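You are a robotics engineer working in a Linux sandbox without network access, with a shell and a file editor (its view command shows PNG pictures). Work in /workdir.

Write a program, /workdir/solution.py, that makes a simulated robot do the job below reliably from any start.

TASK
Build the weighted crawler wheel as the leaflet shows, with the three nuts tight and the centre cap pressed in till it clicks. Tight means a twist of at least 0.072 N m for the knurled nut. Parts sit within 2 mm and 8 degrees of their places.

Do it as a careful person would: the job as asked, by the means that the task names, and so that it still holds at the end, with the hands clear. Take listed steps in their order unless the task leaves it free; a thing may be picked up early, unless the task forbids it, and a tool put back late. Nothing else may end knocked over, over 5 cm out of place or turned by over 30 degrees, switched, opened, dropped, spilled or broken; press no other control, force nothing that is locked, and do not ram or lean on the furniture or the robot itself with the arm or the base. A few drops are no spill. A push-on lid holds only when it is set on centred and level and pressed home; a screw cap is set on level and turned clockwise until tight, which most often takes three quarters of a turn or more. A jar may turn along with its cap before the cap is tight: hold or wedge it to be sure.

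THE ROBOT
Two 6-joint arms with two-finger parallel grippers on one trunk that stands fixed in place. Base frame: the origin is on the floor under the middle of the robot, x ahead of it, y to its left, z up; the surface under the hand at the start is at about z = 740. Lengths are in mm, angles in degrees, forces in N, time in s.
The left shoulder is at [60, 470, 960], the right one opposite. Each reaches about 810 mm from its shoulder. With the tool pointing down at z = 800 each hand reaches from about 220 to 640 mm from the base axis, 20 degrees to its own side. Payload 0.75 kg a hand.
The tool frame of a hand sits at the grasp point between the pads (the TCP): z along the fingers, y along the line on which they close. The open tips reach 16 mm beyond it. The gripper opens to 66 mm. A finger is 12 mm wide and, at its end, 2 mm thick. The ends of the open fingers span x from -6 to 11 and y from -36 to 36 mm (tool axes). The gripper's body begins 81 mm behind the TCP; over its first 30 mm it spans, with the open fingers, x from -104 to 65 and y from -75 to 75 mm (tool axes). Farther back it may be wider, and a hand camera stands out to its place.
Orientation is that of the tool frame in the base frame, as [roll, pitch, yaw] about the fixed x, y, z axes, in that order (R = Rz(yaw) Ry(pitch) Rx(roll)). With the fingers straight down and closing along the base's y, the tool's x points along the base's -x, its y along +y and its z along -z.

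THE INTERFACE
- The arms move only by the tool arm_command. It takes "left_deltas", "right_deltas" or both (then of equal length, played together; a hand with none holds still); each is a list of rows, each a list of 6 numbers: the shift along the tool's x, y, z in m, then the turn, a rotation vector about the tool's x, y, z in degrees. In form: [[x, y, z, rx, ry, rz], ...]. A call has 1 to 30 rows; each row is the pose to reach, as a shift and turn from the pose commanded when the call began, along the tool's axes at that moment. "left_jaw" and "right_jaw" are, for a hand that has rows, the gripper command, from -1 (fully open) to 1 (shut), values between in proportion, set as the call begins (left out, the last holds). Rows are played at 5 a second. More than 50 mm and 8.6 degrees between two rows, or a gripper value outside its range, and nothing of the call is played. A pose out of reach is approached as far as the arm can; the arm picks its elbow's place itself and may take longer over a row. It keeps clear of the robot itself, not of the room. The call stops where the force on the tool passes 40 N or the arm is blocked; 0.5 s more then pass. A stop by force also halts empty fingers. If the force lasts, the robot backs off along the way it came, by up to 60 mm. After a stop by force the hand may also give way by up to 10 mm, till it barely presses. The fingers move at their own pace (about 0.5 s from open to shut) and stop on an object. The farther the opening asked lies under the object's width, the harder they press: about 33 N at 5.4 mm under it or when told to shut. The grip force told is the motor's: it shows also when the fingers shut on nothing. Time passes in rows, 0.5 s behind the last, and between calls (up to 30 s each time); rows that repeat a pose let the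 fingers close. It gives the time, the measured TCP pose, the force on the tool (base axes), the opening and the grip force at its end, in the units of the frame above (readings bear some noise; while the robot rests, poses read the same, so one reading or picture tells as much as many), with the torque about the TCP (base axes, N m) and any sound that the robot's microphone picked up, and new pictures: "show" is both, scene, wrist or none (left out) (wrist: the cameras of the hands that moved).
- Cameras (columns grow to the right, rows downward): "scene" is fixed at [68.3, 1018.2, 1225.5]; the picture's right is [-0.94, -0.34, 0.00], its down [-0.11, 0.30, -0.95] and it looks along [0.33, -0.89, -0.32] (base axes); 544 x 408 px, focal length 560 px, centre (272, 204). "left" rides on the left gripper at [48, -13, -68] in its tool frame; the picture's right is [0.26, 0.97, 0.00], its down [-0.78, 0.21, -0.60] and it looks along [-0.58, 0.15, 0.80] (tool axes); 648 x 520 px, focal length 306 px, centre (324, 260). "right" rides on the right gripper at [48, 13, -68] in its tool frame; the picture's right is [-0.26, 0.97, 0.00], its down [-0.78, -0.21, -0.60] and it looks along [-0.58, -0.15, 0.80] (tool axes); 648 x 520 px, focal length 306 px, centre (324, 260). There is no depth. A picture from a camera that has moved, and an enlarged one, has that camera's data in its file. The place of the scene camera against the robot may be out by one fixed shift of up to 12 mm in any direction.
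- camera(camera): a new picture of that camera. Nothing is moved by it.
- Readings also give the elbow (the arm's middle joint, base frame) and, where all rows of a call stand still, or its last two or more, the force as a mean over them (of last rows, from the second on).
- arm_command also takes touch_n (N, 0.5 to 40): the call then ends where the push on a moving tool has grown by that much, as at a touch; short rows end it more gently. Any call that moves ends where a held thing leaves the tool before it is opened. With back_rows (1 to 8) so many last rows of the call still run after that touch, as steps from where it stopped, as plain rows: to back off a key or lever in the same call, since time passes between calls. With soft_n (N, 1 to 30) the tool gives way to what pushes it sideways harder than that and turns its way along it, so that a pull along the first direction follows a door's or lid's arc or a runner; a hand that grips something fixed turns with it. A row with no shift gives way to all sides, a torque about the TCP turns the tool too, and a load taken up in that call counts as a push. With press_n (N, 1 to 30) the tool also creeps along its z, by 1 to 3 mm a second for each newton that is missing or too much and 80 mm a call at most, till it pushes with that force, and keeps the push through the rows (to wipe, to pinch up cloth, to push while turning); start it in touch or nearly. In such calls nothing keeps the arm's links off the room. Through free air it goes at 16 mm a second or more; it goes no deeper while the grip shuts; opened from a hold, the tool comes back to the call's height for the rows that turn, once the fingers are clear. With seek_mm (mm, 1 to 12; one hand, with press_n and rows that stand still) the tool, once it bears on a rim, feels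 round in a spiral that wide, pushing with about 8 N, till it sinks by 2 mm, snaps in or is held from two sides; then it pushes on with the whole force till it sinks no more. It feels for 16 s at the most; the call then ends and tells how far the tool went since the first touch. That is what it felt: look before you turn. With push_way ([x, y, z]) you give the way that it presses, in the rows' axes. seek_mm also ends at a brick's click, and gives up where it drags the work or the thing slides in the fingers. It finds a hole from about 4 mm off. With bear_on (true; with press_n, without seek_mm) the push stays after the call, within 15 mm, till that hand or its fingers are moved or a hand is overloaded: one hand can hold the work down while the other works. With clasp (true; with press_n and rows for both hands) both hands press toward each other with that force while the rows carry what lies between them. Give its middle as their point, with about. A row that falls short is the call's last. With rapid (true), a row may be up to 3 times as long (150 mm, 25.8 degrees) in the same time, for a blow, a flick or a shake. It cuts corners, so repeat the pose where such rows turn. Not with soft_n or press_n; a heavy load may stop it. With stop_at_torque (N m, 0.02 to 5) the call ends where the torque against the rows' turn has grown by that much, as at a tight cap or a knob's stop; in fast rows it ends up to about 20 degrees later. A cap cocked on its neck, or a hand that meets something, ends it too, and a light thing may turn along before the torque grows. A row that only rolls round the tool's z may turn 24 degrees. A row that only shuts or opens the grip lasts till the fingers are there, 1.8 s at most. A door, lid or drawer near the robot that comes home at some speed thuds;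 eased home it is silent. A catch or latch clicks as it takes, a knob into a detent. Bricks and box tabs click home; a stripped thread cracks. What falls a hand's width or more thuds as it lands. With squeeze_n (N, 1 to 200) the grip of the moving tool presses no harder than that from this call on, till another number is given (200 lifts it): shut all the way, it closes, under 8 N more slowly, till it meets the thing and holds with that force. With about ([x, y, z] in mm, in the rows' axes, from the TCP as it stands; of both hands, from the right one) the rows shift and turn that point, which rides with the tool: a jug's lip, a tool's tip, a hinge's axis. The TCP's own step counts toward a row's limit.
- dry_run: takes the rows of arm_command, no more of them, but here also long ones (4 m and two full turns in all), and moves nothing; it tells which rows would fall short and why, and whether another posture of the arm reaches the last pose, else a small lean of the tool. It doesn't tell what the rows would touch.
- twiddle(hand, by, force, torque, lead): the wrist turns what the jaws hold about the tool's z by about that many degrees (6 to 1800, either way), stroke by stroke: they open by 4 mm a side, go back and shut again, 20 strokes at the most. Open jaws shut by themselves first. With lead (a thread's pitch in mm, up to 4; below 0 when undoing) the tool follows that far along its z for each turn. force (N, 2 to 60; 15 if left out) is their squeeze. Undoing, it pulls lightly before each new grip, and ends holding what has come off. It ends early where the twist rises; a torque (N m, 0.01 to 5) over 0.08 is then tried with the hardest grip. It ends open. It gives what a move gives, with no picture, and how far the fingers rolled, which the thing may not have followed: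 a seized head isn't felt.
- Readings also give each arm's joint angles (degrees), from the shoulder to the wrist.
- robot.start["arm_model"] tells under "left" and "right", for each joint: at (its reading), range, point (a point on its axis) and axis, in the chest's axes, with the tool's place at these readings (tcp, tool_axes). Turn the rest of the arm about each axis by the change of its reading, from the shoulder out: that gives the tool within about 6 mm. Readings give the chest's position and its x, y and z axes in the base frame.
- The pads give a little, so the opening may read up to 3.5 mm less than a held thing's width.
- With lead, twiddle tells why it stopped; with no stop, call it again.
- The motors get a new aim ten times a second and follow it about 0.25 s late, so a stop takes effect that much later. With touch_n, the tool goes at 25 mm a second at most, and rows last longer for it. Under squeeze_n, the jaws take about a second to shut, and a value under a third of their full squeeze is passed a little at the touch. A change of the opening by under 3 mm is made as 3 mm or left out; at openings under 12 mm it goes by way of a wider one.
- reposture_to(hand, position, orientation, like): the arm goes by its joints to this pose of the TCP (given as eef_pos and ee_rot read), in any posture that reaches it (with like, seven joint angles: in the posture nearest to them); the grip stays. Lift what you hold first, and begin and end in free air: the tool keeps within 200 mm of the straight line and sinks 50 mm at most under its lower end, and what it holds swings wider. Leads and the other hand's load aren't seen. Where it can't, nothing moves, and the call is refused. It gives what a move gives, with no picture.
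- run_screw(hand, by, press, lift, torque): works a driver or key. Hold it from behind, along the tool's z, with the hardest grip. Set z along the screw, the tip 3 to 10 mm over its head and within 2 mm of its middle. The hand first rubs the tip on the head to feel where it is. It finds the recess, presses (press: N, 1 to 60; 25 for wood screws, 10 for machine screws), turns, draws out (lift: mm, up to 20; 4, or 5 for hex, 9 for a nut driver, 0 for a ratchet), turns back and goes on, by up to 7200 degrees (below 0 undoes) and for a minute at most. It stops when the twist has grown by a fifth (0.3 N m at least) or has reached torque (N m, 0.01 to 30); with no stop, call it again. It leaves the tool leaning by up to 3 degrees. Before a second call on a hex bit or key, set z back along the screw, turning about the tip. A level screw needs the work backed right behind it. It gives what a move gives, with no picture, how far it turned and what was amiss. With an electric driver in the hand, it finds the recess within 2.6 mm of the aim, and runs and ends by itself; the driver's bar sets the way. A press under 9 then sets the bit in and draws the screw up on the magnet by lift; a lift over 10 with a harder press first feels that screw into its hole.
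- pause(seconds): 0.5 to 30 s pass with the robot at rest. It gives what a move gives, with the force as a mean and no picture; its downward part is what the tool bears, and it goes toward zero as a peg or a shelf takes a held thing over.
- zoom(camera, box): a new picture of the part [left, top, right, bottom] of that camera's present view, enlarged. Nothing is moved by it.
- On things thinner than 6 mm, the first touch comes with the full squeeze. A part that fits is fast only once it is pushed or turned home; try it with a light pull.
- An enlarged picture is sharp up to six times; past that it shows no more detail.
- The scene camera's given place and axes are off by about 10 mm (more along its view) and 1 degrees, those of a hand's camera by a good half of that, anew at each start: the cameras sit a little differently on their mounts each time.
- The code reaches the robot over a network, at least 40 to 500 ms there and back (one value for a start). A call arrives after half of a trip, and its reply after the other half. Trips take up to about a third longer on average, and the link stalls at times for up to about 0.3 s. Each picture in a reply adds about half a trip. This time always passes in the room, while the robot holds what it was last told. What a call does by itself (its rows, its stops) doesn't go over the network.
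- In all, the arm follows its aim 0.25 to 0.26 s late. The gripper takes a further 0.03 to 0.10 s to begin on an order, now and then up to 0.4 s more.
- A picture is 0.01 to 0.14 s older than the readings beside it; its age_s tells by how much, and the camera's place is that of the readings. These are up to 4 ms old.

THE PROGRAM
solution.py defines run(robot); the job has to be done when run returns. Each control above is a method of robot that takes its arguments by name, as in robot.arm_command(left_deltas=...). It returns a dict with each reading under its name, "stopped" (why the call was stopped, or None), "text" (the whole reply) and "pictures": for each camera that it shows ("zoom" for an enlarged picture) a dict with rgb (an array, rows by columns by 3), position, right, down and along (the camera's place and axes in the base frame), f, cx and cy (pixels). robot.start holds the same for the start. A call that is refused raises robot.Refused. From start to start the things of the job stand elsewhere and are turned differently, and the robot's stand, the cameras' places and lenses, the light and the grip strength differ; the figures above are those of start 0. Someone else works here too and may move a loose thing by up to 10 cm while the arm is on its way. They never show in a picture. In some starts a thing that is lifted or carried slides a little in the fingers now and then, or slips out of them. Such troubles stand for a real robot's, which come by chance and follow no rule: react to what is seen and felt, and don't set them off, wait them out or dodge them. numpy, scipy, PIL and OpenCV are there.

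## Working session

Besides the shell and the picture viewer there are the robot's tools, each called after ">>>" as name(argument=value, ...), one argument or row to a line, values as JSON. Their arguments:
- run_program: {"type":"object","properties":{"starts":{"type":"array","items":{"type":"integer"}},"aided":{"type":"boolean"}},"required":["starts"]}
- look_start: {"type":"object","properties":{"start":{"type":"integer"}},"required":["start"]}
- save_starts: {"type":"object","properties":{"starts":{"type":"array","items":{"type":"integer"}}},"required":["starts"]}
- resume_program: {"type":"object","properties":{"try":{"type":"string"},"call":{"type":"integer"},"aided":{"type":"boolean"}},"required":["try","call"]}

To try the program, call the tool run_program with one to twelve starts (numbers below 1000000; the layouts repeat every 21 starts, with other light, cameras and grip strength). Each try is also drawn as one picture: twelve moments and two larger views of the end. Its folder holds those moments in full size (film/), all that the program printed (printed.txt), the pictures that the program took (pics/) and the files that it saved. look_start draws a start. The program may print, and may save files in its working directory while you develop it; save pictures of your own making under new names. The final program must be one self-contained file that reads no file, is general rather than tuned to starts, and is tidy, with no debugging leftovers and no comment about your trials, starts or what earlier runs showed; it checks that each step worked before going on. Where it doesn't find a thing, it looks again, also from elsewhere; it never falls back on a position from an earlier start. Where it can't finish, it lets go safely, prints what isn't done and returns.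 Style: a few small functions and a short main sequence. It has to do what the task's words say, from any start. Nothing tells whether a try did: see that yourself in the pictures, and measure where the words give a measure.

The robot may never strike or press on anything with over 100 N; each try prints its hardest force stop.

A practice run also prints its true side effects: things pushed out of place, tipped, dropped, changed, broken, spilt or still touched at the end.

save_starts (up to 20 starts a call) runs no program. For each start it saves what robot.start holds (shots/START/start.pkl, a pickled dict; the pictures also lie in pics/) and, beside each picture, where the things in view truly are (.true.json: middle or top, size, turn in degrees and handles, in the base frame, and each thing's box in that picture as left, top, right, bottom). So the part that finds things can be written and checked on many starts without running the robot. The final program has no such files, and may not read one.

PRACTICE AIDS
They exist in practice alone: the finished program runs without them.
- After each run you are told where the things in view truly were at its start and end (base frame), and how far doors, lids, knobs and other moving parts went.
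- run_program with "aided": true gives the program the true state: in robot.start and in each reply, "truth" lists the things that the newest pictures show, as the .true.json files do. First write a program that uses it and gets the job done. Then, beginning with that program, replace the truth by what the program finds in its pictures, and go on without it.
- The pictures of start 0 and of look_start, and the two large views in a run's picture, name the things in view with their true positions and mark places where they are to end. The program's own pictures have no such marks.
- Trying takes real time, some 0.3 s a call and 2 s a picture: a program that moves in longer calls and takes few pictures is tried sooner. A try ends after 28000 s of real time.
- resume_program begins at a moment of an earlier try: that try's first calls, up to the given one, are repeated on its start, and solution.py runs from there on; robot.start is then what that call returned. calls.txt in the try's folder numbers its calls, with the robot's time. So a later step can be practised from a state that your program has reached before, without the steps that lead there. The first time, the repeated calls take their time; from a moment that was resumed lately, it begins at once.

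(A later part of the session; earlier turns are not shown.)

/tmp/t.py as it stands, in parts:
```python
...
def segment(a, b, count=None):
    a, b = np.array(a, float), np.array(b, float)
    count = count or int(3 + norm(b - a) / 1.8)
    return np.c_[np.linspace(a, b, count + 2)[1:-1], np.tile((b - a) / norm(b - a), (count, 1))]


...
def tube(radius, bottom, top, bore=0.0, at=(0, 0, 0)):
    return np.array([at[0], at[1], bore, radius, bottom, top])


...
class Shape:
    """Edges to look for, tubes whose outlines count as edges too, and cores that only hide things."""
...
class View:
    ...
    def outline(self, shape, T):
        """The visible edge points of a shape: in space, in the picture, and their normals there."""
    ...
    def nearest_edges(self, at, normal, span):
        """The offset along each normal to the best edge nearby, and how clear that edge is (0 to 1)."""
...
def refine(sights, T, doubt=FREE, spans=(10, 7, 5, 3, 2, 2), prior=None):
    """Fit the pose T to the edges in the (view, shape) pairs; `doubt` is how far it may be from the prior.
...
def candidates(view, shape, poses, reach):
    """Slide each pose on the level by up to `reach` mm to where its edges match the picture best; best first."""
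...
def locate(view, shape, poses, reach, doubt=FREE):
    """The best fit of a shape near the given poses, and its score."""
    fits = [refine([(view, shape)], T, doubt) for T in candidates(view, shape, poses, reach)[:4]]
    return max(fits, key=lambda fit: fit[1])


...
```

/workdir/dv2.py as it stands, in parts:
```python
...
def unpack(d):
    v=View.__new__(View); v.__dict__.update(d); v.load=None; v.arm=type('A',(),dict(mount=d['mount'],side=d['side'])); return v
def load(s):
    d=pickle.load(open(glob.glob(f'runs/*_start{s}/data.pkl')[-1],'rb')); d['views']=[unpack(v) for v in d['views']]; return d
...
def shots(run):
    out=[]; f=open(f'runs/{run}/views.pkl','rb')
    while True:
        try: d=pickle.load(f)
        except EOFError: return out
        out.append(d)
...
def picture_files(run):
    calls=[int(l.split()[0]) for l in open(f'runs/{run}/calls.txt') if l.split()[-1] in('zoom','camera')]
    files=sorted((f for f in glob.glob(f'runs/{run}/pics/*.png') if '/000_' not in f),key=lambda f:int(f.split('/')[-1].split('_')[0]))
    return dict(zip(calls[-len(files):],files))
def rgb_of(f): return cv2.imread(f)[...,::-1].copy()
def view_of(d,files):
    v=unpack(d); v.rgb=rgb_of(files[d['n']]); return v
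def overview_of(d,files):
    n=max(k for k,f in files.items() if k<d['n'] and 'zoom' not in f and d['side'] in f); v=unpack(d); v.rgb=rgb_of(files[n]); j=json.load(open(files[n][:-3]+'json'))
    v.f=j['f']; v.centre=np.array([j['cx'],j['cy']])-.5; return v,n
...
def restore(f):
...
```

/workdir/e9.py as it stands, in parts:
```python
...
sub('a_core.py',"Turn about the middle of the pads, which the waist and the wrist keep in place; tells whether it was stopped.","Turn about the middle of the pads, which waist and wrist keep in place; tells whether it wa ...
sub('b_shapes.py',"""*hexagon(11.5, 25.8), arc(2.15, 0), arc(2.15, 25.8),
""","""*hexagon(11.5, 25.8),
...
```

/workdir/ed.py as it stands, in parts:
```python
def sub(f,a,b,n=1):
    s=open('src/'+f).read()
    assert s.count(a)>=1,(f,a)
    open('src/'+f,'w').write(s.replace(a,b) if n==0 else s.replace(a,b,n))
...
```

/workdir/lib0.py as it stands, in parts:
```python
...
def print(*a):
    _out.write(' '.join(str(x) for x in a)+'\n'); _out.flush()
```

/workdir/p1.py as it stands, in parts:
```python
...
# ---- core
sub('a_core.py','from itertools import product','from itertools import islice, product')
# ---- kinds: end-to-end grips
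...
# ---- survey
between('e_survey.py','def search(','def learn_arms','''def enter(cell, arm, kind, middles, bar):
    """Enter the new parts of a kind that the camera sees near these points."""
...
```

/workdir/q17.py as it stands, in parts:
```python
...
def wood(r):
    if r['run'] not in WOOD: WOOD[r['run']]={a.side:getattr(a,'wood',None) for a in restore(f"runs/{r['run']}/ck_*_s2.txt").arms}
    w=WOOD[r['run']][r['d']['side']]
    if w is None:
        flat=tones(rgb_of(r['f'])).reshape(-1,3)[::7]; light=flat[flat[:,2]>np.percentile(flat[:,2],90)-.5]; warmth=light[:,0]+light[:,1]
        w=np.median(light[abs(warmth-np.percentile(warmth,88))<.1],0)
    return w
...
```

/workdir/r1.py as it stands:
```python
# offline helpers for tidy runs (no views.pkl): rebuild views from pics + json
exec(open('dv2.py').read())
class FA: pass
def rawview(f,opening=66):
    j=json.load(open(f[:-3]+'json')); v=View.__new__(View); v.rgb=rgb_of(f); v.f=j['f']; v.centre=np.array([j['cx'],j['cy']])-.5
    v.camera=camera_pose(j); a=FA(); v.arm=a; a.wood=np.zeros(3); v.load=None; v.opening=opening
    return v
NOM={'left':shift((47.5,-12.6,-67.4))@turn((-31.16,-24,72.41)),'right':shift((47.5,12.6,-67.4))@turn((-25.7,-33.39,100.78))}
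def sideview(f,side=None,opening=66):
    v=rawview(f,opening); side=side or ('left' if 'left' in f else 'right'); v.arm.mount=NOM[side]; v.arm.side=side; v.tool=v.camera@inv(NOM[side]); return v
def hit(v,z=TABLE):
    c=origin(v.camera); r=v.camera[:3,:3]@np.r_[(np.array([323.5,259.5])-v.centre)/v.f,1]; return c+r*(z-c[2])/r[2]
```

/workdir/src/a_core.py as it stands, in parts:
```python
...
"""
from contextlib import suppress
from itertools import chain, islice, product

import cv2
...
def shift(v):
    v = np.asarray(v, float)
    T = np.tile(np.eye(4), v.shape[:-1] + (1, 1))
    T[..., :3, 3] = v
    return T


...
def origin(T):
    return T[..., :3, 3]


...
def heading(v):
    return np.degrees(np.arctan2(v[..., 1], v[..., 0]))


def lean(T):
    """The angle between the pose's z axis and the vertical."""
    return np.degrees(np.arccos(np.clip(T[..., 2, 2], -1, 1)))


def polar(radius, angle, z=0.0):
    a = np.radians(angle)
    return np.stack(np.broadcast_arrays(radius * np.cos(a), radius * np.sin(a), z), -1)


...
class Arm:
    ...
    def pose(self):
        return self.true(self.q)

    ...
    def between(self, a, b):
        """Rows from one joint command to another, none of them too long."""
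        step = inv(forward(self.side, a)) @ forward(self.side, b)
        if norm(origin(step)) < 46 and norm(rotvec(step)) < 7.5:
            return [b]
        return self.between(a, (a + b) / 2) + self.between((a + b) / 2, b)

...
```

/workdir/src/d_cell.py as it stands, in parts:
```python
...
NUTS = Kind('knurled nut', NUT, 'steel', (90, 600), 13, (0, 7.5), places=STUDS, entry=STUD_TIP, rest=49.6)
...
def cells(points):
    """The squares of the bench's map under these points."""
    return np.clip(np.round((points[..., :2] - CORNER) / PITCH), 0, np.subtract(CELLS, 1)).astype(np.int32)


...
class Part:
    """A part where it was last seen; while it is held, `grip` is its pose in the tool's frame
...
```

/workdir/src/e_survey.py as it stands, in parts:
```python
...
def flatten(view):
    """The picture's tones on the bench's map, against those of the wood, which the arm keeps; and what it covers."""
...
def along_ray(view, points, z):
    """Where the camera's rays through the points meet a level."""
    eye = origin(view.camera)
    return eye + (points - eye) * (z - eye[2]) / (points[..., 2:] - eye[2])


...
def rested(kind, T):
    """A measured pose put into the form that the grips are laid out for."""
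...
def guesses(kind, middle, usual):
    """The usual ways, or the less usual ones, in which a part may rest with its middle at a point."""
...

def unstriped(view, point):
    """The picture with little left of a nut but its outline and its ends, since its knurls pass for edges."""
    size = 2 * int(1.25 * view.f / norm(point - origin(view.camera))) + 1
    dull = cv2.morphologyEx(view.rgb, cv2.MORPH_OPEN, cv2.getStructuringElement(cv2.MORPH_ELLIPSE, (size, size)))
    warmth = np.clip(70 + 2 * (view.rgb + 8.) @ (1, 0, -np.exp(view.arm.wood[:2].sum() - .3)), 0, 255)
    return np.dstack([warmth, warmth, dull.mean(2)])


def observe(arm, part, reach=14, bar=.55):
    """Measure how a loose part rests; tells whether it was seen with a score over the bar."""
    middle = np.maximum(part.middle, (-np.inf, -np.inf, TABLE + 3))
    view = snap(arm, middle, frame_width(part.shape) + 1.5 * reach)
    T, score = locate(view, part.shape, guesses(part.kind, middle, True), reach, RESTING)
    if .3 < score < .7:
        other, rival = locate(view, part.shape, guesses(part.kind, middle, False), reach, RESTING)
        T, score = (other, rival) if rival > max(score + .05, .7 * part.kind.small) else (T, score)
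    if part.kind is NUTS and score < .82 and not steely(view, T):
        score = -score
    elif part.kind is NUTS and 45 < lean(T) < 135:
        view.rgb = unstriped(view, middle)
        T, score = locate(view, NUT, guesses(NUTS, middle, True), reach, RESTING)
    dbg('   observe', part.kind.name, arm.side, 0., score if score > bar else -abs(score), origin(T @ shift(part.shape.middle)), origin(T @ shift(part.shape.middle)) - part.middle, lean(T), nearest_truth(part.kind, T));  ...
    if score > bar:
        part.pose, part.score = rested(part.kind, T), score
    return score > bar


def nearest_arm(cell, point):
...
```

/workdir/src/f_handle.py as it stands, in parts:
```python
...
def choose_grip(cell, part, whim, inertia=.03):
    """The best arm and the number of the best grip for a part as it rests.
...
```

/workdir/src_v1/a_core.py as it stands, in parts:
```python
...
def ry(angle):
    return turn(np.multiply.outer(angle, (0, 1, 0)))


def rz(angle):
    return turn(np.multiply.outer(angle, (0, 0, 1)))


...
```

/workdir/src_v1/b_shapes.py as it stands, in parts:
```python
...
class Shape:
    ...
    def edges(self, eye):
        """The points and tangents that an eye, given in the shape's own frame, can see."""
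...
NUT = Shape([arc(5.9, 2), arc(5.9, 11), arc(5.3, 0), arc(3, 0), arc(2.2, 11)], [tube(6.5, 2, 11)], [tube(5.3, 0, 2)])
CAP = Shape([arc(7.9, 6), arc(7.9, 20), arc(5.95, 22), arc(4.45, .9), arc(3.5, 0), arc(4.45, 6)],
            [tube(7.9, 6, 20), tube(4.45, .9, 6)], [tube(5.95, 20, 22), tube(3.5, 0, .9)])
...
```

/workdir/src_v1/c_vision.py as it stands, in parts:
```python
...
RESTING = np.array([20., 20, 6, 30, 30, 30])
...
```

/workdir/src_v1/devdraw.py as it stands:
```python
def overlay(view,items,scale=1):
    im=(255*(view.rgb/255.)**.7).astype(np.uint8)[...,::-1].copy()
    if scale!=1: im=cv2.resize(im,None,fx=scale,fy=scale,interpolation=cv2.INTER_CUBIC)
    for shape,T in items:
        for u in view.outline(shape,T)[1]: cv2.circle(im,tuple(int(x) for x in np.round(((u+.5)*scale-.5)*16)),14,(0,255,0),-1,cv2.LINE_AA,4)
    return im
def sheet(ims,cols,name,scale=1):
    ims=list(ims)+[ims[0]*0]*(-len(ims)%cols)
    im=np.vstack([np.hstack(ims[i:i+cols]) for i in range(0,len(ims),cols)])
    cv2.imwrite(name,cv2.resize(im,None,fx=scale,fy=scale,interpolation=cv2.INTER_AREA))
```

View /workdir/v/a.png

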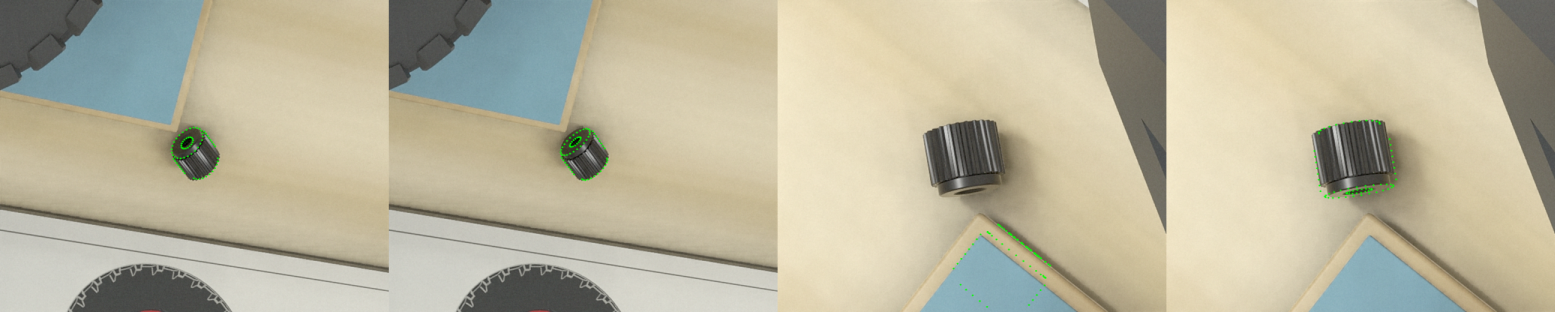

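```bash
cd /workdir && grep -n -B1 -A6 'observe knurled nut.*\[6[45].*-1[23]' runs/030_start122/dbg.txt | cut -c1-210 | head -40; cat > r6.py <<'E'
exec(open('dv2.py').read())
c=restore('runs/030_start122/ck_*_s3.txt'); c.loose=[]
def dbg(*a): out.append(a)
for z in (0,-2):
 for dy in (-6,-3,0,3):
    row=[]
    for dx in (-9,-6,-3,0,3):
      s=''
      for yaw in (41,49,57):
        out=[]; m=np.array([653+dx,-129+dy,746.5+z]); p=Part(NUTS,rested(NUTS,shift(m)@rz(yaw)@ry(-90)@shift(-NUT.middle)))
        try: a,n=choose_grip(c,p,0); s+='%4.0f/%2.0f '%(out[0][3],out[0][7])
        except Trouble: s+='   -    '
      row.append(s)
    print(z,dy,'|'.join(row))
g=c.ground[cells(np.array([620,-160]))[0]:cells(np.array([700,-160]))[0],cells(np.array([620,-170]))[1]:cells(np.array([700,-90]))[1]]
for i,r in enumerate(g): print(620+2*i,''.join('.' if h<741 else '#' if h<748 else '@' for h in r))
E
python r6.py
```

```text
25-[50 105s c4]    observe brass slug right 0.27 -0.27 [619.56 103.87 757.76] [11.12 10.75  2.76] 88.05 T [475.0, 117.0, 762.0] d145 tilt 0 yaw -164.0
26:[51 105s c4]    observe knurled nut right 0.83 0.83 [ 656.7  -135.28  746.75] [ 0.68  0.9  -1.75] 90.20 T [653.0, -129.0, 746.0] d7 tilt 90 yaw 139.0
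27-[54 109s c5]    observe bead ring right 0.90 0.90 [ 463.74 -200.6   757.13] [-9.51 -2.21 11.23] 0.74 T [460.0, -196.0, 757.0] d6 tilt 0 yaw -90.0
28-[55 109s c5]    observe brass slug right 0.92 0.92 [444.08  42.36 753.46] [ 0.45  4.68 -1.54] 0.53 T [437.0, 46.0, 755.0] d8 tilt 0 yaw -57.0
29-[56 109s c5]    observe knurled nut right 0.93 0.93 [376.32  19.17 746.04] [ 0.3   2.57 -2.46] 0.26 T [370.0, 23.0, 745.0] d7 tilt 0 yaw 42.0
30-[57 109s c5]    observe knurled nut right 0.60 -0.60 [454.27 145.55 749.54] [-4.87 12.52  1.04] 92.50 T [370.0, 23.0, 745.0] d149 tilt 0 yaw 42.0
31-[58 109s c5]    observe knurled nut right 0.85 0.85 [ 603.9  -387.42  748.08] [-0.84  1.36 -0.42] 1.30 T [603.0, -382.0, 745.0] d6 tilt 0 yaw -39.0
32-[61 115s c6]    observe brass slug right 0.26 -0.26 [592.89 107.33 756.15] [-12.56  12.15   1.15] 79.46 T [475.0, 117.0, 762.0] d118 tilt 0 yaw -164.0
0 -6  486/29  443/25  439/25 | 488/29  445/25  373/25 | 422/29  240/45  110/40 | 111/45  102/40   99/45 | 102/40   94/40  101/45 
0 -3  487/29  444/25  387/42 | 490/29  339/30  281/35 | 424/29  233/45  105/40 | 104/45  102/40   99/40 | 102/40   94/40  101/40 
0 0  489/29  397/42  240/45 | 330/45  274/35  104/45 | 234/45  104/45  106/40 | 102/40   96/45  100/40 |  94/40   95/40  102/40 
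0 3  422/29  239/45  111/45 | 242/45  104/45  105/40 | 105/45  102/40   99/45 | 102/40   96/45  101/40 |  94/40   96/40  103/40 
-2 -6  542/29  499/25  496/25 | 545/29  501/25  375/25 | 424/29  252/45  113/45 | 113/45  105/45  100/45 | 104/45   95/40  102/45 
-2 -3  544/29  500/25  389/42 | 546/29  396/30  299/30 | 426/29  245/45  107/45 | 105/45  105/45  101/45 | 104/45   96/40  102/45 
-2 0  546/29  399/42  253/45 | 386/45  285/30  106/45 | 247/45  105/45  108/45 | 105/45   96/45  101/45 |  95/45   96/45  103/40 
-2 3  424/29  252/45  112/45 | 255/45  105/45  107/45 | 106/45  105/45  100/45 | 105/45   96/45  102/45 |  95/45   96/45  104/40 
620 ##############..........................
622 ##############..........................
624 ##############..........................
626 ##############..........................
628 ##############..........................
630 ##############..........................
632 ##############..........................
634 ##############..........................
636 ##############..........................
638 ##############..........................
640 ##############..........................
642 ##############..........................
644 ##############..........................
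646 ##############..........................
648 ##############..........................
650 #############...........................
652 ........................................
654 ........................................
656 ........................................
658 ........................................
660 ........................................
662 ........................................
664 ........................................
666 ........................................
668 ........................................
670 ........................................
672 ........................................
674 ........................................
676 ........................................
678 ........................................
680 ........................................
682 ........................................
684 ........................................
686 ........................................
688 .###########......##..#############.####
690 ########################################
692 ########################################
694 #@@@@@@@@@@@######@@##@@@@@@@@@@@@@#@@@@
696 @@@@@@@@@@@@@@@@@@@@@@@@@@@@@@@@@@@@@@@@
698 @@@@@@@@@@@@@@@@@@@@@@@@@@@@@@@@@@@@@@@@
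```

```bash
cd /workdir && cat > r7.py <<'E'
exec(open('r1.py').read())
R='runs/037_start1025/pics/'
ov=sorted(glob.glob(R+'*_right.png'),key=lambda f:int(f.split('/')[-1].split('_')[0])); print(ov[-4:])
o=sideview(ov[-1]); flatten(o); print('wood',o.arm.wood)
def dbg(*a): print(*a)
c=restore('runs/030_start122/ck_*_s3.txt'); c.loose=[]
ims=[]
def show(v,items): ims.append(overlay(v,items))
for dz in (3,5,7,9):
  for off in ((0,0),(4,-6),(7,-9)):
    v=sideview(R+'754_zoom.png','right'); v.opening=None; v.arm.wood=o.arm.wood
    v.camera=shift((8,-8,dz))@v.camera
    snap=lambda *a: v
    p=Part(NUTS,shift((653+off[0],-129+off[1],741)))
    if observe(v.arm,p):
        print('     heading',heading(p.pose[:,2]))
        try: choose_grip(c,p,0)
        except Trouble as e: print(e)
sheet(ims,4,'v/a.png',.6)
E
python r7.py | cut -c1-170
```

```text
['runs/037_start1025/pics/084_right.png', 'runs/037_start1025/pics/087_right.png', 'runs/037_start1025/pics/089_right.png', 'runs/037_start1025/pics/091_right.png']
wood [0.1  0.29 5.07]
   observe knurled nut right 0.0 0.6124520577669643 [ 653.24 -128.29  740.68] [ 0.24  0.71 -5.82] 92.2148888521663 None
     heading -130.62395380361875
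grip for knurled nut right 109.3751793413896 direct False tilt 47.21488885216631 [ 25.56  60.81  63.05  56.37  22.05 -72.33]
   observe knurled nut right 0.0 0.6000319432310467 [ 653.18 -131.36  752.01] [-3.82  3.64  5.51] 94.85999913031344 None
     heading -39.653886781811906
grip for knurled nut right 310.2388907766315 direct False tilt 45.20562772003596 [ 23.95  60.92  60.22  50.68  29.32 115.51]
   observe knurled nut right 0.0 0.600873006621266 [ 653.18 -131.36  752.01] [-6.82  6.64  5.51] 94.86206461034594 None
     heading -39.659364372618214
grip for knurled nut right 310.24031209753986 direct False tilt 45.20580212225105 [ 23.95  60.92  60.22  50.68  29.31 115.51]
   observe knurled nut right 0.0 0.6309519936299939 [ 653.19 -128.47  743.15] [ 0.19  0.53 -3.35] 90.90456026713831 None
     heading -131.85979410323375
grip for knurled nut right 96.80130016781064 direct False tilt 45.904560267138315 [ 26.06  60.68  62.19  49.72  21.87 -64.64]
   observe knurled nut right 0.0 0.6000225734939238 [ 653.18 -131.36  753.99] [-3.82  3.64  7.49] 94.8563236056972 None
     heading -39.64424325360134
grip for knurled nut right 310.22517014698684 direct False tilt 45.20531755257297 [ 23.95  60.67  60.31  50.45  29.42 115.76]
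   observe knurled nut right 0.0 0.6130937127671663 [ 653.21 -128.34  742.78] [-6.79  9.66 -3.72] 91.80657118287805 None
     heading -130.35336290018282
grip for knurled nut right 101.39040893453763 direct False tilt 46.80657118287807 [ 25.58  60.96  62.22  54.04  22.71 -70.12]
   observe knurled nut right 0.0 0.7209271112988797 [ 652.99 -128.38  743.72] [-0.01  0.62 -2.78] 90.97912031520127 None
     heading 50.007885476655765
grip for knurled nut right 263.34556551023667 direct False tilt 39.02087968479869 [ 26.28  62.46  55.55  30.67  30.22 132.76]
   observe knurled nut right 0.0 0.6443704177352906 [ 653.43 -127.68  742.94] [-3.57  7.32 -3.56] 95.85149984590045 None
     heading -131.61653596363084
grip for knurled nut right 247.58809857986637 direct False tilt 45.85149984590049 [ 26.07  60.9   61.76  49.37  22.17 -64.42]
   observe knurled nut right 0.0 0.6325176519660566 [ 653.19 -128.46  745.13] [-6.81  9.54 -1.37] 90.94305954358428 None
     heading -131.8746673576178
grip for knurled nut right 96.79642548860622 direct False tilt 45.94305954358426 [ 26.06  60.41  62.33  49.56  21.92 -64.45]
   observe knurled nut right 0.0 0.7215013236916367 [ 652.99 -128.38  745.69] [-0.01  0.62 -0.81] 90.98199663404388 None
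     heading 50.004114982345946
grip for knurled nut right 262.6013871352519 direct False tilt 39.018003365956105 [ 26.29  62.22  55.64  30.51  30.35 132.94]
   observe knurled nut right 0.0 0.6444363236540313 [ 653.43 -127.67  744.92] [-3.57  7.33 -1.58] 95.8416292742776 None
     heading -131.61068925099525
grip for knurled nut right 247.5492008699066 direct False tilt 45.841629274277636 [ 26.07  60.65  61.85  49.03  22.28 -64.07]
   observe knurled nut right 0.0 0.719282077658986 [ 652.99 -128.38  745.7 ] [-7.01  9.62 -0.8 ] 91.00353487921917 None
     heading 50.029922748660006
grip for knurled nut right 262.6366467359169 direct False tilt 38.99646512078082 [ 26.28  62.23  55.6   30.48  30.4  132.95]
```

View /workdir/v/a.png

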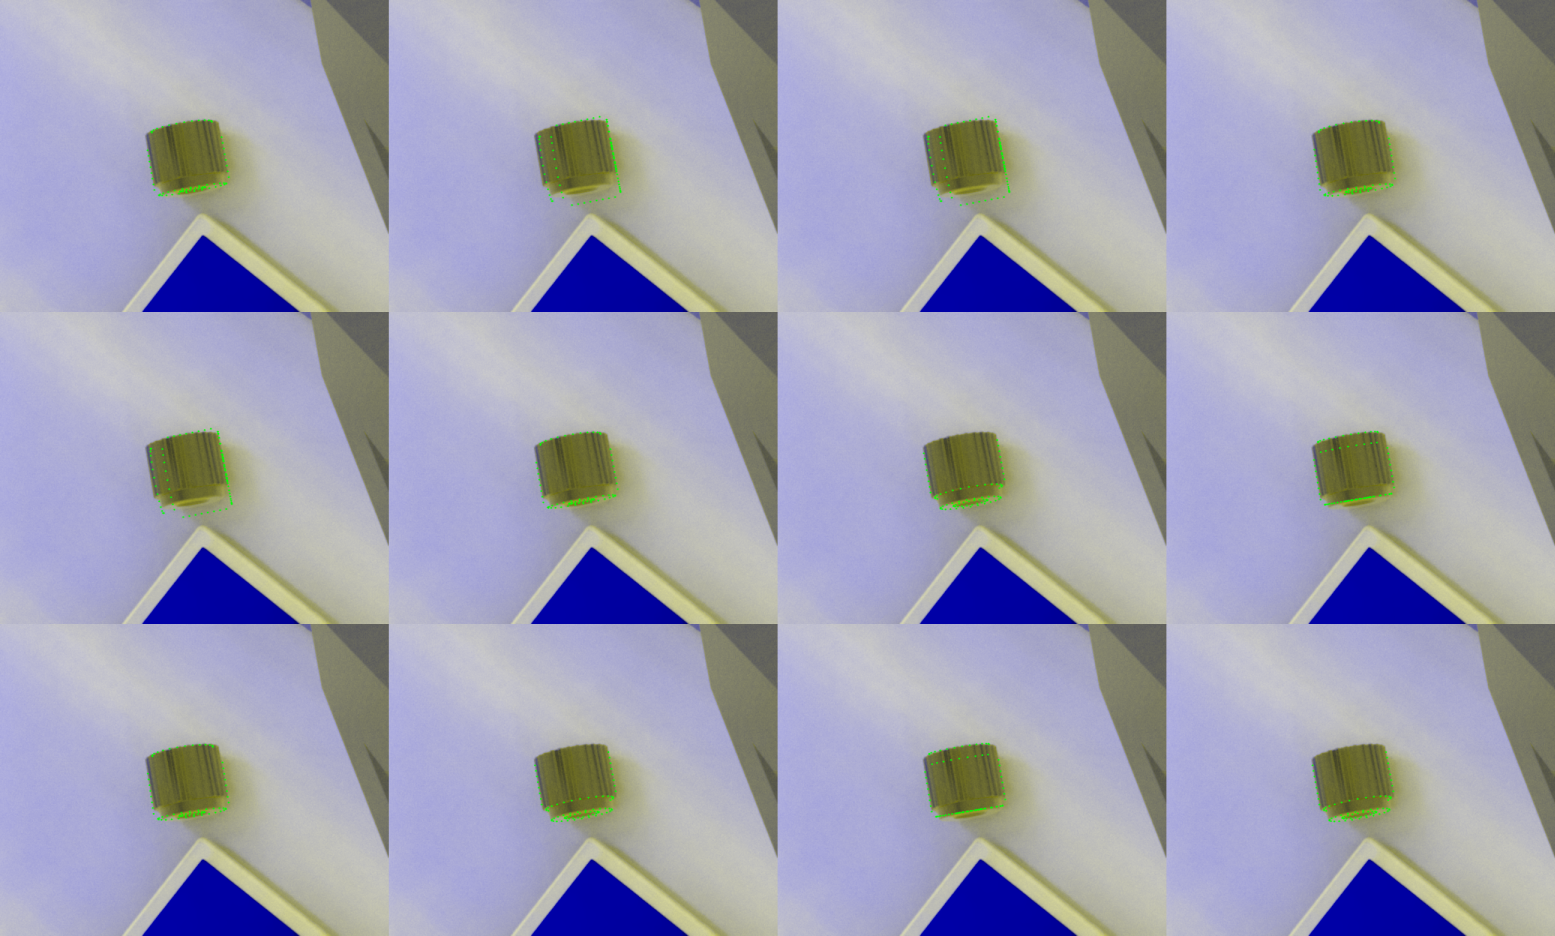

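```bash
cd /workdir && cat > r8.py <<'E'
exec(open('r1.py').read())
import re
data=[]
for run in sorted(glob.glob('runs/03[05]_*'))+sorted(glob.glob('runs/029_*')):
    run=run[5:]
    try: L=open(f'runs/{run}/dbg.txt').read().split('\n'); S={d['n']:d for d in shots(run)}; F=picture_files(run)
    except Exception as e: print(run,e); continue
    cks=sorted(glob.glob(f'runs/{run}/ck_*_s2.txt'))
    if not cks: continue
    c=restore(cks[0]); wood={a.side:getattr(a,'wood',None) for a in c.arms}
    for l in L:
        m=re.match(r'\[(\d+) .*observe knurled nut (\w+) .* T \[(.*)\] d(\d+) tilt (\d+) yaw (\S+)',l)
        if m and int(m[4])<16 and 45<int(m[5])<135 and int(m[1]) in S:
            d=S[int(m[1])]; v=view_of(d,F)
            if wood[m[2]] is None: 
                o,_=overview_of(d,F); flatten(o); w=o.arm.wood
            else: w=wood[m[2]]
            T=d['items'][0][1]; tr=np.array(eval(m[3]))
            data.append((run,int(m[1]),d,F[d['n']],w,tr,float(m[6])))
            print(run,m[1],m[2],'dist %.0f'%norm(origin(v.camera)-tr),'truth',tr,'yaw',m[6],'fit lean %.0f head %.0f'%(lean(T),heading(T[:,2])),'diff %.0f'%((heading(T[:,2])-float(m[6]))%360),l.split()[7:9])
pickle.dump(data,open('lyingnuts.pkl','wb'))
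E
python r8.py
```

```text
030_start106 71 right dist 521 truth [ 630. -500.  746.] yaw -13.0 fit lean 140 head 168 diff 181 ['0.68', '0.86']
030_start106 360 right dist 136 truth [ 481. -454.  746.] yaw -179.0 fit lean 88 head -90 diff 89 ['0.83', '0.83']
030_start106 362 right dist 142 truth [ 481. -454.  746.] yaw -179.0 fit lean 89 head -89 diff 90 ['0.85', '0.85']
030_start110 64 right dist 411 truth [ 398. -353.  746.] yaw -89.0 fit lean 89 head -179 diff 270 ['0.87', '0.87']
030_start118 61 right dist 333 truth [ 395. -222.  746.] yaw -90.0 fit lean 89 head 180 diff 270 ['0.92', '0.92']
030_start118 532 right dist 119 truth [ 395. -222.  746.] yaw -90.0 fit lean 90 head -180 diff 270 ['0.83', '0.83']
030_start122 51 right dist 327 truth [ 653. -129.  746.] yaw 139.0 fit lean 90 head 48 diff 269 ['0.83', '0.83']
030_start124 56 right dist 338 truth [ 402. -122.  746.] yaw 82.0 fit lean 90 head 172 diff 90 ['0.94', '0.94']
030_start124 347 right dist 156 truth [ 402. -122.  746.] yaw 82.0 fit lean 89 head 82 diff 360 ['0.77', '0.77']
030_start124 349 right dist 151 truth [ 402. -122.  746.] yaw 82.0 fit lean 94 head 170 diff 88 ['0.60', '0.60']
030_start124 351 right dist 155 truth [ 402. -122.  746.] yaw 82.0 fit lean 96 head -93 diff 185 ['0.68', '0.68']
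030_start124 629 right dist 337 truth [ 402. -122.  746.] yaw 82.0 fit lean 94 head 168 diff 86 ['0.76', '0.76']
030_start124 635 right dist 156 truth [ 402. -122.  746.] yaw 82.0 fit lean 89 head 88 diff 6 ['0.63', '0.63']
030_start124 637 right dist 151 truth [ 402. -122.  746.] yaw 82.0 fit lean 82 head 78 diff 356 ['0.61', '0.61']
030_start124 639 right dist 153 truth [ 402. -122.  746.] yaw 82.0 fit lean 81 head -11 diff 267 ['0.63', '0.63']
030_start124 641 right dist 136 truth [ 402. -122.  746.] yaw 82.0 fit lean 90 head 171 diff 89 ['0.79', '0.79']
030_start124 643 right dist 156 truth [ 402. -122.  746.] yaw 82.0 fit lean 89 head 89 diff 7 ['0.62', '0.62']
030_start124 648 right dist 336 truth [ 402. -122.  746.] yaw 82.0 fit lean 96 head 168 diff 86 ['0.67', '-0.67']
030_start124 655 right dist 332 truth [ 402. -122.  746.] yaw 82.0 fit lean 90 head 172 diff 90 ['0.81', '0.81']
030_start124 657 right dist 127 truth [ 402. -122.  746.] yaw 82.0 fit lean 90 head 172 diff 90 ['0.94', '-0.94']
030_start124 659 right dist 128 truth [ 402. -122.  746.] yaw 82.0 fit lean 90 head 172 diff 90 ['0.92', '-0.92']
030_start124 666 right dist 336 truth [ 402. -122.  746.] yaw 82.0 fit lean 89 head 172 diff 90 ['0.93', '0.93']
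030_start124 670 right dist 156 truth [ 402. -122.  746.] yaw 82.0 fit lean 92 head -98 diff 180 ['0.67', '0.67']
030_start124 672 right dist 153 truth [ 402. -122.  746.] yaw 82.0 fit lean 95 head -92 diff 186 ['0.59', '0.59']
030_start124 686 right dist 143 truth [ 326. -148.  746.] yaw 49.0 fit lean 92 head 138 diff 89 ['0.73', '0.73']
030_start124 688 right dist 151 truth [ 326. -148.  746.] yaw 49.0 fit lean 90 head 139 diff 90 ['0.91', '0.91']
030_start124 699 right dist 145 truth [ 330. -145.  746.] yaw 140.0 fit lean 90 head -130 diff 90 ['0.89', '0.89']
030_start124 710 right dist 145 truth [ 342. -144.  746.] yaw 139.0 fit lean 90 head -131 diff 90 ['0.88', '0.88']
030_start124 725 right dist 145 truth [ 356. -143.  746.] yaw 138.0 fit lean 90 head -132 diff 90 ['0.90', '0.90']
030_start124 736 right dist 145 truth [ 367. -143.  746.] yaw 136.0 fit lean 90 head -134 diff 90 ['0.86', '0.86']
030_start124 747 right dist 145 truth [ 367. -131.  746.] yaw 137.0 fit lean 90 head -133 diff 90 ['0.90', '0.90']
030_start124 758 right dist 145 truth [ 379. -131.  746.] yaw 136.0 fit lean 90 head -133 diff 91 ['0.89', '0.89']
030_start124 773 right dist 145 truth [ 379. -120.  746.] yaw 138.0 fit lean 90 head -132 diff 90 ['0.84', '0.84']
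030_start124 784 right dist 145 truth [ 379. -120.  746.] yaw 137.0 fit lean 90 head -133 diff 90 ['0.87', '0.87']
030_start124 795 right dist 145 truth [ 380. -119.  746.] yaw 137.0 fit lean 90 head -133 diff 90 ['0.87', '0.87']
030_start124 806 right dist 145 truth [ 380. -119.  746.] yaw 138.0 fit lean 90 head -133 diff 89 ['0.86', '0.86']
030_start124 819 right dist 145 truth [ 379. -119.  746.] yaw 137.0 fit lean 90 head -132 diff 91 ['0.87', '0.87']
030_start124 830 right dist 145 truth [ 379. -106.  746.] yaw 138.0 fit lean 89 head -132 diff 90 ['0.85', '0.85']
030_start124 841 right dist 145 truth [ 379. -107.  746.] yaw 139.0 fit lean 90 head -131 diff 90 ['0.88', '0.88']
030_start124 852 right dist 144 truth [ 378. -108.  746.] yaw 138.0 fit lean 90 head -132 diff 90 ['0.87', '0.87']
035_start131 62 right dist 407 truth [ 398. -353.  746.] yaw -89.0 fit lean 90 head -180 diff 269 ['0.87', '0.85']
035_start131 515 right dist 153 truth [ 398. -353.  746.] yaw -89.0 fit lean 88 head 90 diff 179 ['0.78', '0.67']
035_start131 517 right dist 154 truth [ 398. -353.  746.] yaw -89.0 fit lean 90 head -179 diff 270 ['0.90', '0.84']
035_start131 519 right dist 150 truth [ 398. -353.  746.] yaw -89.0 fit lean 89 head -180 diff 269 ['0.89', '0.83']
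035_start131 530 right dist 156 truth [ 479. -398.  746.] yaw -120.0 fit lean 89 head 150 diff 270 ['0.91', '0.81']
035_start145 57 right dist 337 truth [ 402. -122.  746.] yaw 82.0 fit lean 89 head 172 diff 90 ['0.95', '0.94']
035_start145 348 right dist 147 truth [ 402. -122.  746.] yaw 82.0 fit lean 89 head 172 diff 90 ['0.76', '0.93']
029_start101 48 right dist 330 truth [ 653. -129.  746.] yaw 139.0 fit lean 91 head 48 diff 269 ['0.80', '0.80']
029_start103 57 right dist 337 truth [ 402. -122.  746.] yaw 82.0 fit lean 89 head 172 diff 90 ['0.96', '0.96']
029_start85 71 right dist 528 truth [ 630. -500.  746.] yaw -13.0 fit lean 91 head 76 diff 89 ['0.80', '0.80']
029_start89 69 right dist 409 truth [ 398. -353.  746.] yaw -89.0 fit lean 90 head -179 diff 270 ['0.87', '0.87']
029_start97 57 right dist 334 truth [ 395. -222.  746.] yaw -90.0 fit lean 89 head 180 diff 270 ['0.93', '0.93']
```

```bash
cd /workdir && cat > r9.py <<'E'
exec(open('r1.py').read())
import sys,copy
data=pickle.load(open('lyingnuts.pkl','rb')); cases=[]
for run,n,d,f,w,tr,yaw in data:
    if run=='030_start124' and n>730 and n%3: continue
    v=unpack(d); v.rgb=rgb_of(f); v.arm.wood=w
    head=yaw+(90 if run[-3:] in('124','145','103','106','t85') else 270); m=along_ray(v,origin(d['items'][0][1]@shift(NUT.middle)),746.5)
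    cases.append((run[4:]+' %d'%n,v,m,head))
v=sideview('runs/037_start1025/pics/754_zoom.png','right'); v.opening=None; v.arm.wood=np.array([.1,.29,5.07]); v.camera=shift((8,-8,9.5))@v.camera
cases.append(('1025',v,np.array([653,-128.4,746.5]),50))
if __name__=='__main__' and len(sys.argv)>1:
  for name,v,m,head in cases:
    u=copy.copy(v); u.rgb=unstriped(v,m); row=[]
    for k in (0,180,90,270):
        T0=shift(m)@rz(head+k)@ry(90)@shift(-NUT.middle)
        T0=candidates(u,NUT,T0[None],3)[0]
        T,s=refine([(u,NUT)],T0,RESTING); T2,s2=refine([(v,NUT)],T,RESTING,spans=(3,2,2))
        row.append('%.2f %.2f z%+.0f'%(s,s2,origin(T@shift(NUT.middle))[2]-746.5))
    print('%-14s'%name,'%3.0f'%norm(origin(v.camera)-m),' | '.join(row))
E
python r9.py 1
```

```text
start106 71    519 0.69 0.79 z-8 | 0.66 0.69 z-4 | 0.54 0.68 z-12 | 0.50 0.63 z-5
start106 360   136 0.83 0.85 z-3 | 0.72 0.74 z+2 | 0.39 0.53 z-11 | 0.44 0.51 z+0
start106 362   142 0.77 0.85 z+1 | 0.39 0.50 z+1 | 0.59 0.63 z+8 | 0.70 0.74 z+5
start110 64    407 0.85 0.86 z-1 | 0.57 0.59 z-2 | 0.43 0.54 z+2 | 0.47 0.51 z-1
start118 61    333 0.91 0.91 z-3 | 0.78 0.79 z-3 | 0.64 0.77 z-2 | 0.66 0.69 z+3
start118 532   118 0.79 0.90 z-2 | 0.34 0.42 z-3 | 0.56 0.62 z+5 | 0.52 0.59 z-2
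start122 51    327 0.66 0.82 z-2 | 0.79 0.81 z-2 | 0.49 0.64 z+3 | 0.63 0.70 z-1
start124 56    338 0.90 0.93 z-4 | 0.77 0.78 z-4 | 0.64 0.76 z-2 | 0.72 0.76 z-0
start124 347   156 0.64 0.75 z-3 | 0.55 0.53 z-3 | 0.63 0.64 z+2 | 0.72 0.71 z-2
start124 349   150 0.86 0.90 z-1 | 0.40 0.39 z-1 | 0.60 0.62 z-1 | 0.52 0.53 z-1
start124 351   155 0.67 0.78 z-3 | 0.59 0.64 z-3 | 0.57 0.61 z+2 | 0.66 0.64 z+2
start124 629   336 0.77 0.84 z-5 | 0.60 0.76 z-5 | 0.63 0.70 z+7 | 0.60 0.66 z+3
start124 635   156 0.69 0.72 z-2 | 0.56 0.58 z-3 | 0.62 0.64 z+4 | 0.68 0.69 z-2
start124 637   151 0.87 0.90 z-2 | 0.38 0.55 z-2 | 0.58 0.60 z-4 | 0.51 0.59 z-4
start124 639   153 0.83 0.88 z-1 | 0.39 0.47 z-1 | 0.61 0.61 z-0 | 0.53 0.56 z+1
start124 641   134 0.61 0.86 z-1 | 0.68 0.70 z-1 | 0.54 0.52 z+4 | 0.55 0.64 z+3
start124 643   156 0.76 0.81 z-3 | 0.61 0.68 z-2 | 0.62 0.64 z+2 | 0.68 0.67 z+3
start124 648   335 0.73 0.81 z-4 | 0.63 0.75 z-5 | 0.65 0.80 z-5 | 0.58 0.70 z-4
start124 655   331 0.75 0.81 z-1 | 0.69 0.68 z+2 | 0.64 0.70 z-13 | 0.58 0.70 z-11
start124 657   128 0.78 0.90 z-0 | 0.37 0.47 z-1 | 0.54 0.55 z+0 | 0.56 0.59 z-1
start124 659   128 0.77 0.83 z-0 | 0.39 0.45 z-1 | 0.54 0.57 z+1 | 0.54 0.57 z-1
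start124 666   336 0.90 0.93 z-4 | 0.71 0.76 z-5 | 0.70 0.76 z+4 | 0.63 0.65 z+5
start124 670   156 0.63 0.67 z-2 | 0.57 0.52 z-3 | 0.63 0.65 z-0 | 0.71 0.71 z-1
start124 672   152 0.86 0.90 z-2 | 0.66 0.65 z-2 | 0.59 0.54 z-4 | 0.53 0.57 z-7
start124 686   143 0.78 0.90 z-1 | 0.67 0.75 z-1 | 0.36 0.48 z-4 | 0.20 0.34 z-4
start124 688   151 0.86 0.89 z-1 | 0.45 0.45 z-1 | 0.69 0.71 z+5 | 0.64 0.68 z+6
start124 699   145 0.78 0.86 z-1 | 0.45 0.52 z-1 | 0.59 0.69 z-0 | 0.65 0.68 z+2
start124 710   145 0.81 0.87 z-1 | 0.45 0.48 z-1 | 0.59 0.68 z+3 | 0.67 0.68 z+2
start124 725   146 0.78 0.88 z-1 | 0.46 0.49 z-1 | 0.62 0.69 z+0 | 0.63 0.67 z+2
start124 747   145 0.79 0.88 z-1 | 0.45 0.52 z-1 | 0.64 0.66 z+1 | 0.66 0.68 z+2
start124 795   145 0.76 0.87 z-1 | 0.44 0.53 z-1 | 0.60 0.68 z+1 | 0.67 0.67 z+2
start124 819   145 0.77 0.86 z-1 | 0.43 0.54 z-1 | 0.60 0.66 z+1 | 0.65 0.67 z+2
start124 852   144 0.78 0.86 z-1 | 0.44 0.55 z-1 | 0.60 0.72 z+1 | 0.66 0.68 z+2
start131 62    405 0.85 0.86 z-0 | 0.57 0.61 z-1 | 0.44 0.56 z+5 | 0.45 0.56 z+0
start131 515   152 0.63 0.83 z-3 | 0.53 0.53 z+2 | 0.60 0.66 z+4 | 0.68 0.68 z-5
start131 517   153 0.82 0.90 z-2 | 0.58 0.68 z-2 | 0.44 0.50 z-5 | 0.48 0.55 z-1
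start131 519   148 0.80 0.88 z-1 | 0.51 0.60 z-2 | 0.61 0.66 z+5 | 0.61 0.65 z+4
start131 530   155 0.82 0.91 z-2 | 0.46 0.49 z-2 | 0.56 0.61 z+6 | 0.61 0.70 z-4
start145 57    336 0.93 0.94 z-4 | 0.78 0.78 z-4 | 0.71 0.76 z+1 | 0.76 0.79 z+1
start145 348   147 0.93 0.95 z-0 | 0.61 0.57 z-0 | 0.68 0.68 z+2 | 0.72 0.71 z-3
start101 48    331 0.72 0.75 z-7 | 0.75 0.77 z-4 | 0.65 0.68 z+9 | 0.66 0.72 z+9
start103 57    337 0.92 0.95 z-4 | 0.77 0.77 z-5 | 0.67 0.73 z+1 | 0.74 0.78 z+0
start85 71     528 0.80 0.85 z-5 | 0.72 0.66 z-0 | 0.42 0.57 z-6 | 0.45 0.59 z-2
start89 69     407 0.84 0.87 z-1 | 0.56 0.62 z-2 | 0.45 0.61 z+7 | 0.50 0.57 z+2
start97 57     334 0.92 0.90 z-3 | 0.69 0.75 z-3 | 0.60 0.77 z-3 | 0.63 0.68 z-2
1025           159 0.69 0.81 z-0 | 0.62 0.65 z+1 | 0.73 0.79 z-9 | 0.67 0.72 z-3
```

```bash
cd /workdir && cat > r10.py <<'E'
import sys; sys.argv=sys.argv[:1]
exec(open('r9.py').read())
import collections
KNURLS=Shape([segment(polar(6.5,a,3),polar(6.5,a,10),4) for a in range(0,360,15)],[],[tube(6.5,2,11)])
def knurling(view,T):
    _,at,normal=view.outline(KNURLS,T)
    return view.nearest_edges(at,normal,3)[1].mean() if len(at) else 0
rng=np.random.default_rng(0); tally=collections.Counter(); errs=collections.defaultdict(list)
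def judge(T,head):
    d=abs((heading(T[:,2])-head+180)%360-180); return 'up' if not 45<lean(T)<135 else 'ok' if d<12 else 'flip' if d>160 else 'cross'
for name,v,m,head in cases:
  for trial in range(2):
    g=m+rng.normal(0,3,3)*(1,1,.8); u=copy.copy(v); u.rgb=unstriped(v,g)
    T0,s0=locate(v,NUT,guesses(NUTS,g,True),14,RESTING); res={'raw':T0}
    T1,s1=locate(u,NUT,guesses(NUTS,g,True),14,RESTING); res['now']=T1
    for tag,T,first in (('A',T0,v),('B',T1,u),('C',T0,u)):
        mid=along_ray(v,origin(T@shift(NUT.middle)),g[2]); fits=[]
        for k in (0,90,180,270):
            P=shift(mid)@rz(heading(T[:,2])+k)@ry(90)@shift(-NUT.middle)
            P,s=locate(first,NUT,P[None],4,RESTING)
            if first is u: P,s=refine([(v,NUT)],P,RESTING,spans=(3,2,2))
            fits.append((P,s,knurling(v,P)))
        for w in (0,.3): res[tag+str(w)]=max(fits,key=lambda f:f[1]+w*f[2])[0]
        if tag=='C': line=' | '.join('%s %.2f %.2f'%(judge(P,head),s,k) for P,s,k in fits)
    for k,T in res.items():
        j=judge(T,head); tally[k,j]+=1
        if j=='ok': errs[k].append(origin(T@shift(NUT.middle))[2]-746.5)
    if any(judge(res[k],head)!='ok' for k in('A0.3','B0.3','C0.3')): print(name,{k:judge(T,head) for k,T in res.items() if '.' in k},line)
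for k in errs: print(k,{j:n for (a,j),n in tally.items() if a==k},'z %.1f+-%.1f'%(np.mean(errs[k]),np.std(errs[k])))
E
time python r10.py
```

```text
start106 71 {'A0.3': 'flip', 'B0.3': 'ok', 'C0.3': 'ok'} flip 0.61 0.97 | cross 0.62 0.76 | ok 0.76 1.00 | cross 0.68 0.82
start106 71 {'A0.3': 'flip', 'B0.3': 'ok', 'C0.3': 'ok'} ok 0.78 1.00 | cross 0.68 0.82 | flip 0.62 0.97 | cross 0.63 0.79
start124 347 {'A0.3': 'ok', 'B0.3': 'ok', 'C0.3': 'cross'} flip 0.45 0.50 | cross 0.68 0.30 | ok 0.33 0.65 | cross 0.68 0.54
start124 349 {'A0.3': 'flip', 'B0.3': 'ok', 'C0.3': 'ok'} cross 0.46 0.59 | flip 0.61 1.00 | cross 0.50 0.60 | ok 0.90 1.00
start124 635 {'A0.3': 'ok', 'B0.3': 'ok', 'C0.3': 'cross'} flip 0.48 0.48 | cross 0.67 0.36 | ok 0.34 0.61 | cross 0.65 0.47
start124 648 {'A0.3': 'cross', 'B0.3': 'ok', 'C0.3': 'ok'} ok 0.81 1.00 | cross 0.66 0.79 | flip 0.74 1.00 | cross 0.61 0.66
start101 48 {'A0.3': 'ok', 'B0.3': 'flip', 'C0.3': 'flip'} ok 0.75 1.00 | cross 0.66 0.76 | flip 0.77 0.99 | cross 0.72 0.76
start101 48 {'A0.3': 'ok', 'B0.3': 'flip', 'C0.3': 'flip'} flip 0.77 0.99 | cross 0.73 0.75 | ok 0.75 1.00 | cross 0.67 0.75
1025 {'A0.3': 'cross', 'B0.3': 'cross', 'C0.3': 'cross'} cross 0.74 0.23 | cross 0.16 0.19 | cross 0.63 0.22 | cross 0.70 0.22
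now {'ok': 82, 'flip': 6, 'cross': 4} z -1.9+-1.5
B0 {'ok': 89, 'flip': 2, 'cross': 1} z -1.5+-2.1
B0.3 {'ok': 89, 'flip': 2, 'cross': 1} z -1.5+-2.1
C0 {'ok': 87, 'cross': 3, 'flip': 2} z -1.3+-2.7
C0.3 {'ok': 87, 'cross': 3, 'flip': 2} z -1.3+-2.7
raw {'flip': 9, 'ok': 69, 'cross': 14} z -1.4+-2.0
A0 {'flip': 3, 'ok': 86, 'cross': 3} z -0.9+-1.9
A0.3 {'flip': 3, 'ok': 87, 'cross': 2} z -1.0+-2.0
real	0m59.828s
user	0m59.733s
sys	0m0.183s
```

```bash
cd /workdir && grep -h 'observe knurled nut.* d[0-9] tilt 1[5-8]' runs/0[23]*/dbg.txt | head; grep -l 'observe knurled nut.* d[0-9] tilt 1[5-8]' runs/0[23]*/dbg.txt; cat > p2.py <<'E'
exec(open('ed.py').read())
sub('a_core.py','from contextlib import suppress\n','from contextlib import suppress\nfrom copy import copy\n')
sub('b_shapes.py','CAP = Shape(','KNURLS = Shape([segment(polar(6.5, a, 3), polar(6.5, a, 10), 4) for a in range(0, 360, 15)], [], NUT.tubes)\nCAP = Shape(')
between('e_survey.py','def unstriped','def observe','''def unstriped(view, point):
    """The view with little left of a nut but its outline and its ends, since its knurls pass for edges."""
    size = 2 * int(1.25 * view.f / norm(point - origin(view.camera))) + 1
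    dull = cv2.morphologyEx(view.rgb, cv2.MORPH_OPEN, cv2.getStructuringElement(cv2.MORPH_ELLIPSE, (size, size)))
    warmth = np.clip(70 + 2 * (view.rgb + 8.) @ (1, 0, -np.exp(view.arm.wood[:2].sum() - .3)), 0, 255)
    plain = copy(view)
    plain.rgb = np.dstack([warmth, warmth, dull.mean(2)])
    return plain


def knurled(view, T):
    """The share of the side of a nut at T that shows stripes along its axis."""
    _, at, normal = view.outline(KNURLS, T)
    return view.nearest_edges(at, normal, 3)[1].mean() if len(at) else 0.0


def locate_lying_nut(view, middle, reach):
    """The best fit of a lying nut, and its score. Its outline is nearly square, so each quarter turn is tried."""
    plain = unstriped(view, middle)
    T, _ = locate(plain, NUT, guesses(NUTS, middle, True), reach, RESTING)
    middle = along_ray(view, origin(T @ shift(NUT.middle)), middle[2])
    poses = shift(middle) @ rz(heading(T[:, 2]) + np.arange(0, 360, 90)) @ ry(90) @ shift(-NUT.middle)
    fits = [refine([(view, NUT)], locate(plain, NUT, T[None], 4, RESTING)[0], RESTING, (3, 2, 2)) for T in poses]
    return max(fits, key=lambda fit: fit[1] + .3 * knurled(view, fit[0]))


''')
E
python p2.py; grep -n -A20 '^def observe' src/e_survey.py
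```

```text
165:def observe(arm, part, reach=14, bar=.55):
166-    """Measure how a loose part rests; tells whether it was seen with a score over the bar."""
167-    middle = np.maximum(part.middle, (-np.inf, -np.inf, TABLE + 3))
168-    view = snap(arm, middle, frame_width(part.shape) + 1.5 * reach)
169-    T, score = locate(view, part.shape, guesses(part.kind, middle, True), reach, RESTING)
170-    if .3 < score < .7:
171-        other, rival = locate(view, part.shape, guesses(part.kind, middle, False), reach, RESTING)
172-        T, score = (other, rival) if rival > max(score + .05, .7 * part.kind.small) else (T, score)
173-    if part.kind is NUTS and score < .82 and not steely(view, T):
174-        score = -score
175-    elif part.kind is NUTS and 45 < lean(T) < 135:
176-        view.rgb = unstriped(view, middle)
177-        T, score = locate(view, NUT, guesses(NUTS, middle, True), reach, RESTING)
178-    dbg('   observe', part.kind.name, arm.side, 0., score if score > bar else -abs(score), origin(T @ shift(part.shape.middle)), origin(T @ shift(part.shape.middle)) - part.middle, lean(T), nearest_truth(part.kind, T)); show(view, [(part.shape, T)])
179-    if score > bar:
180-        part.pose, part.score = rested(part.kind, T), score
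181-    return score > bar
182-
183-
184-def nearest_arm(cell, point):
185-    return min(cell.arms, key=lambda arm: norm(point - SHOULDER[arm.side]))
```

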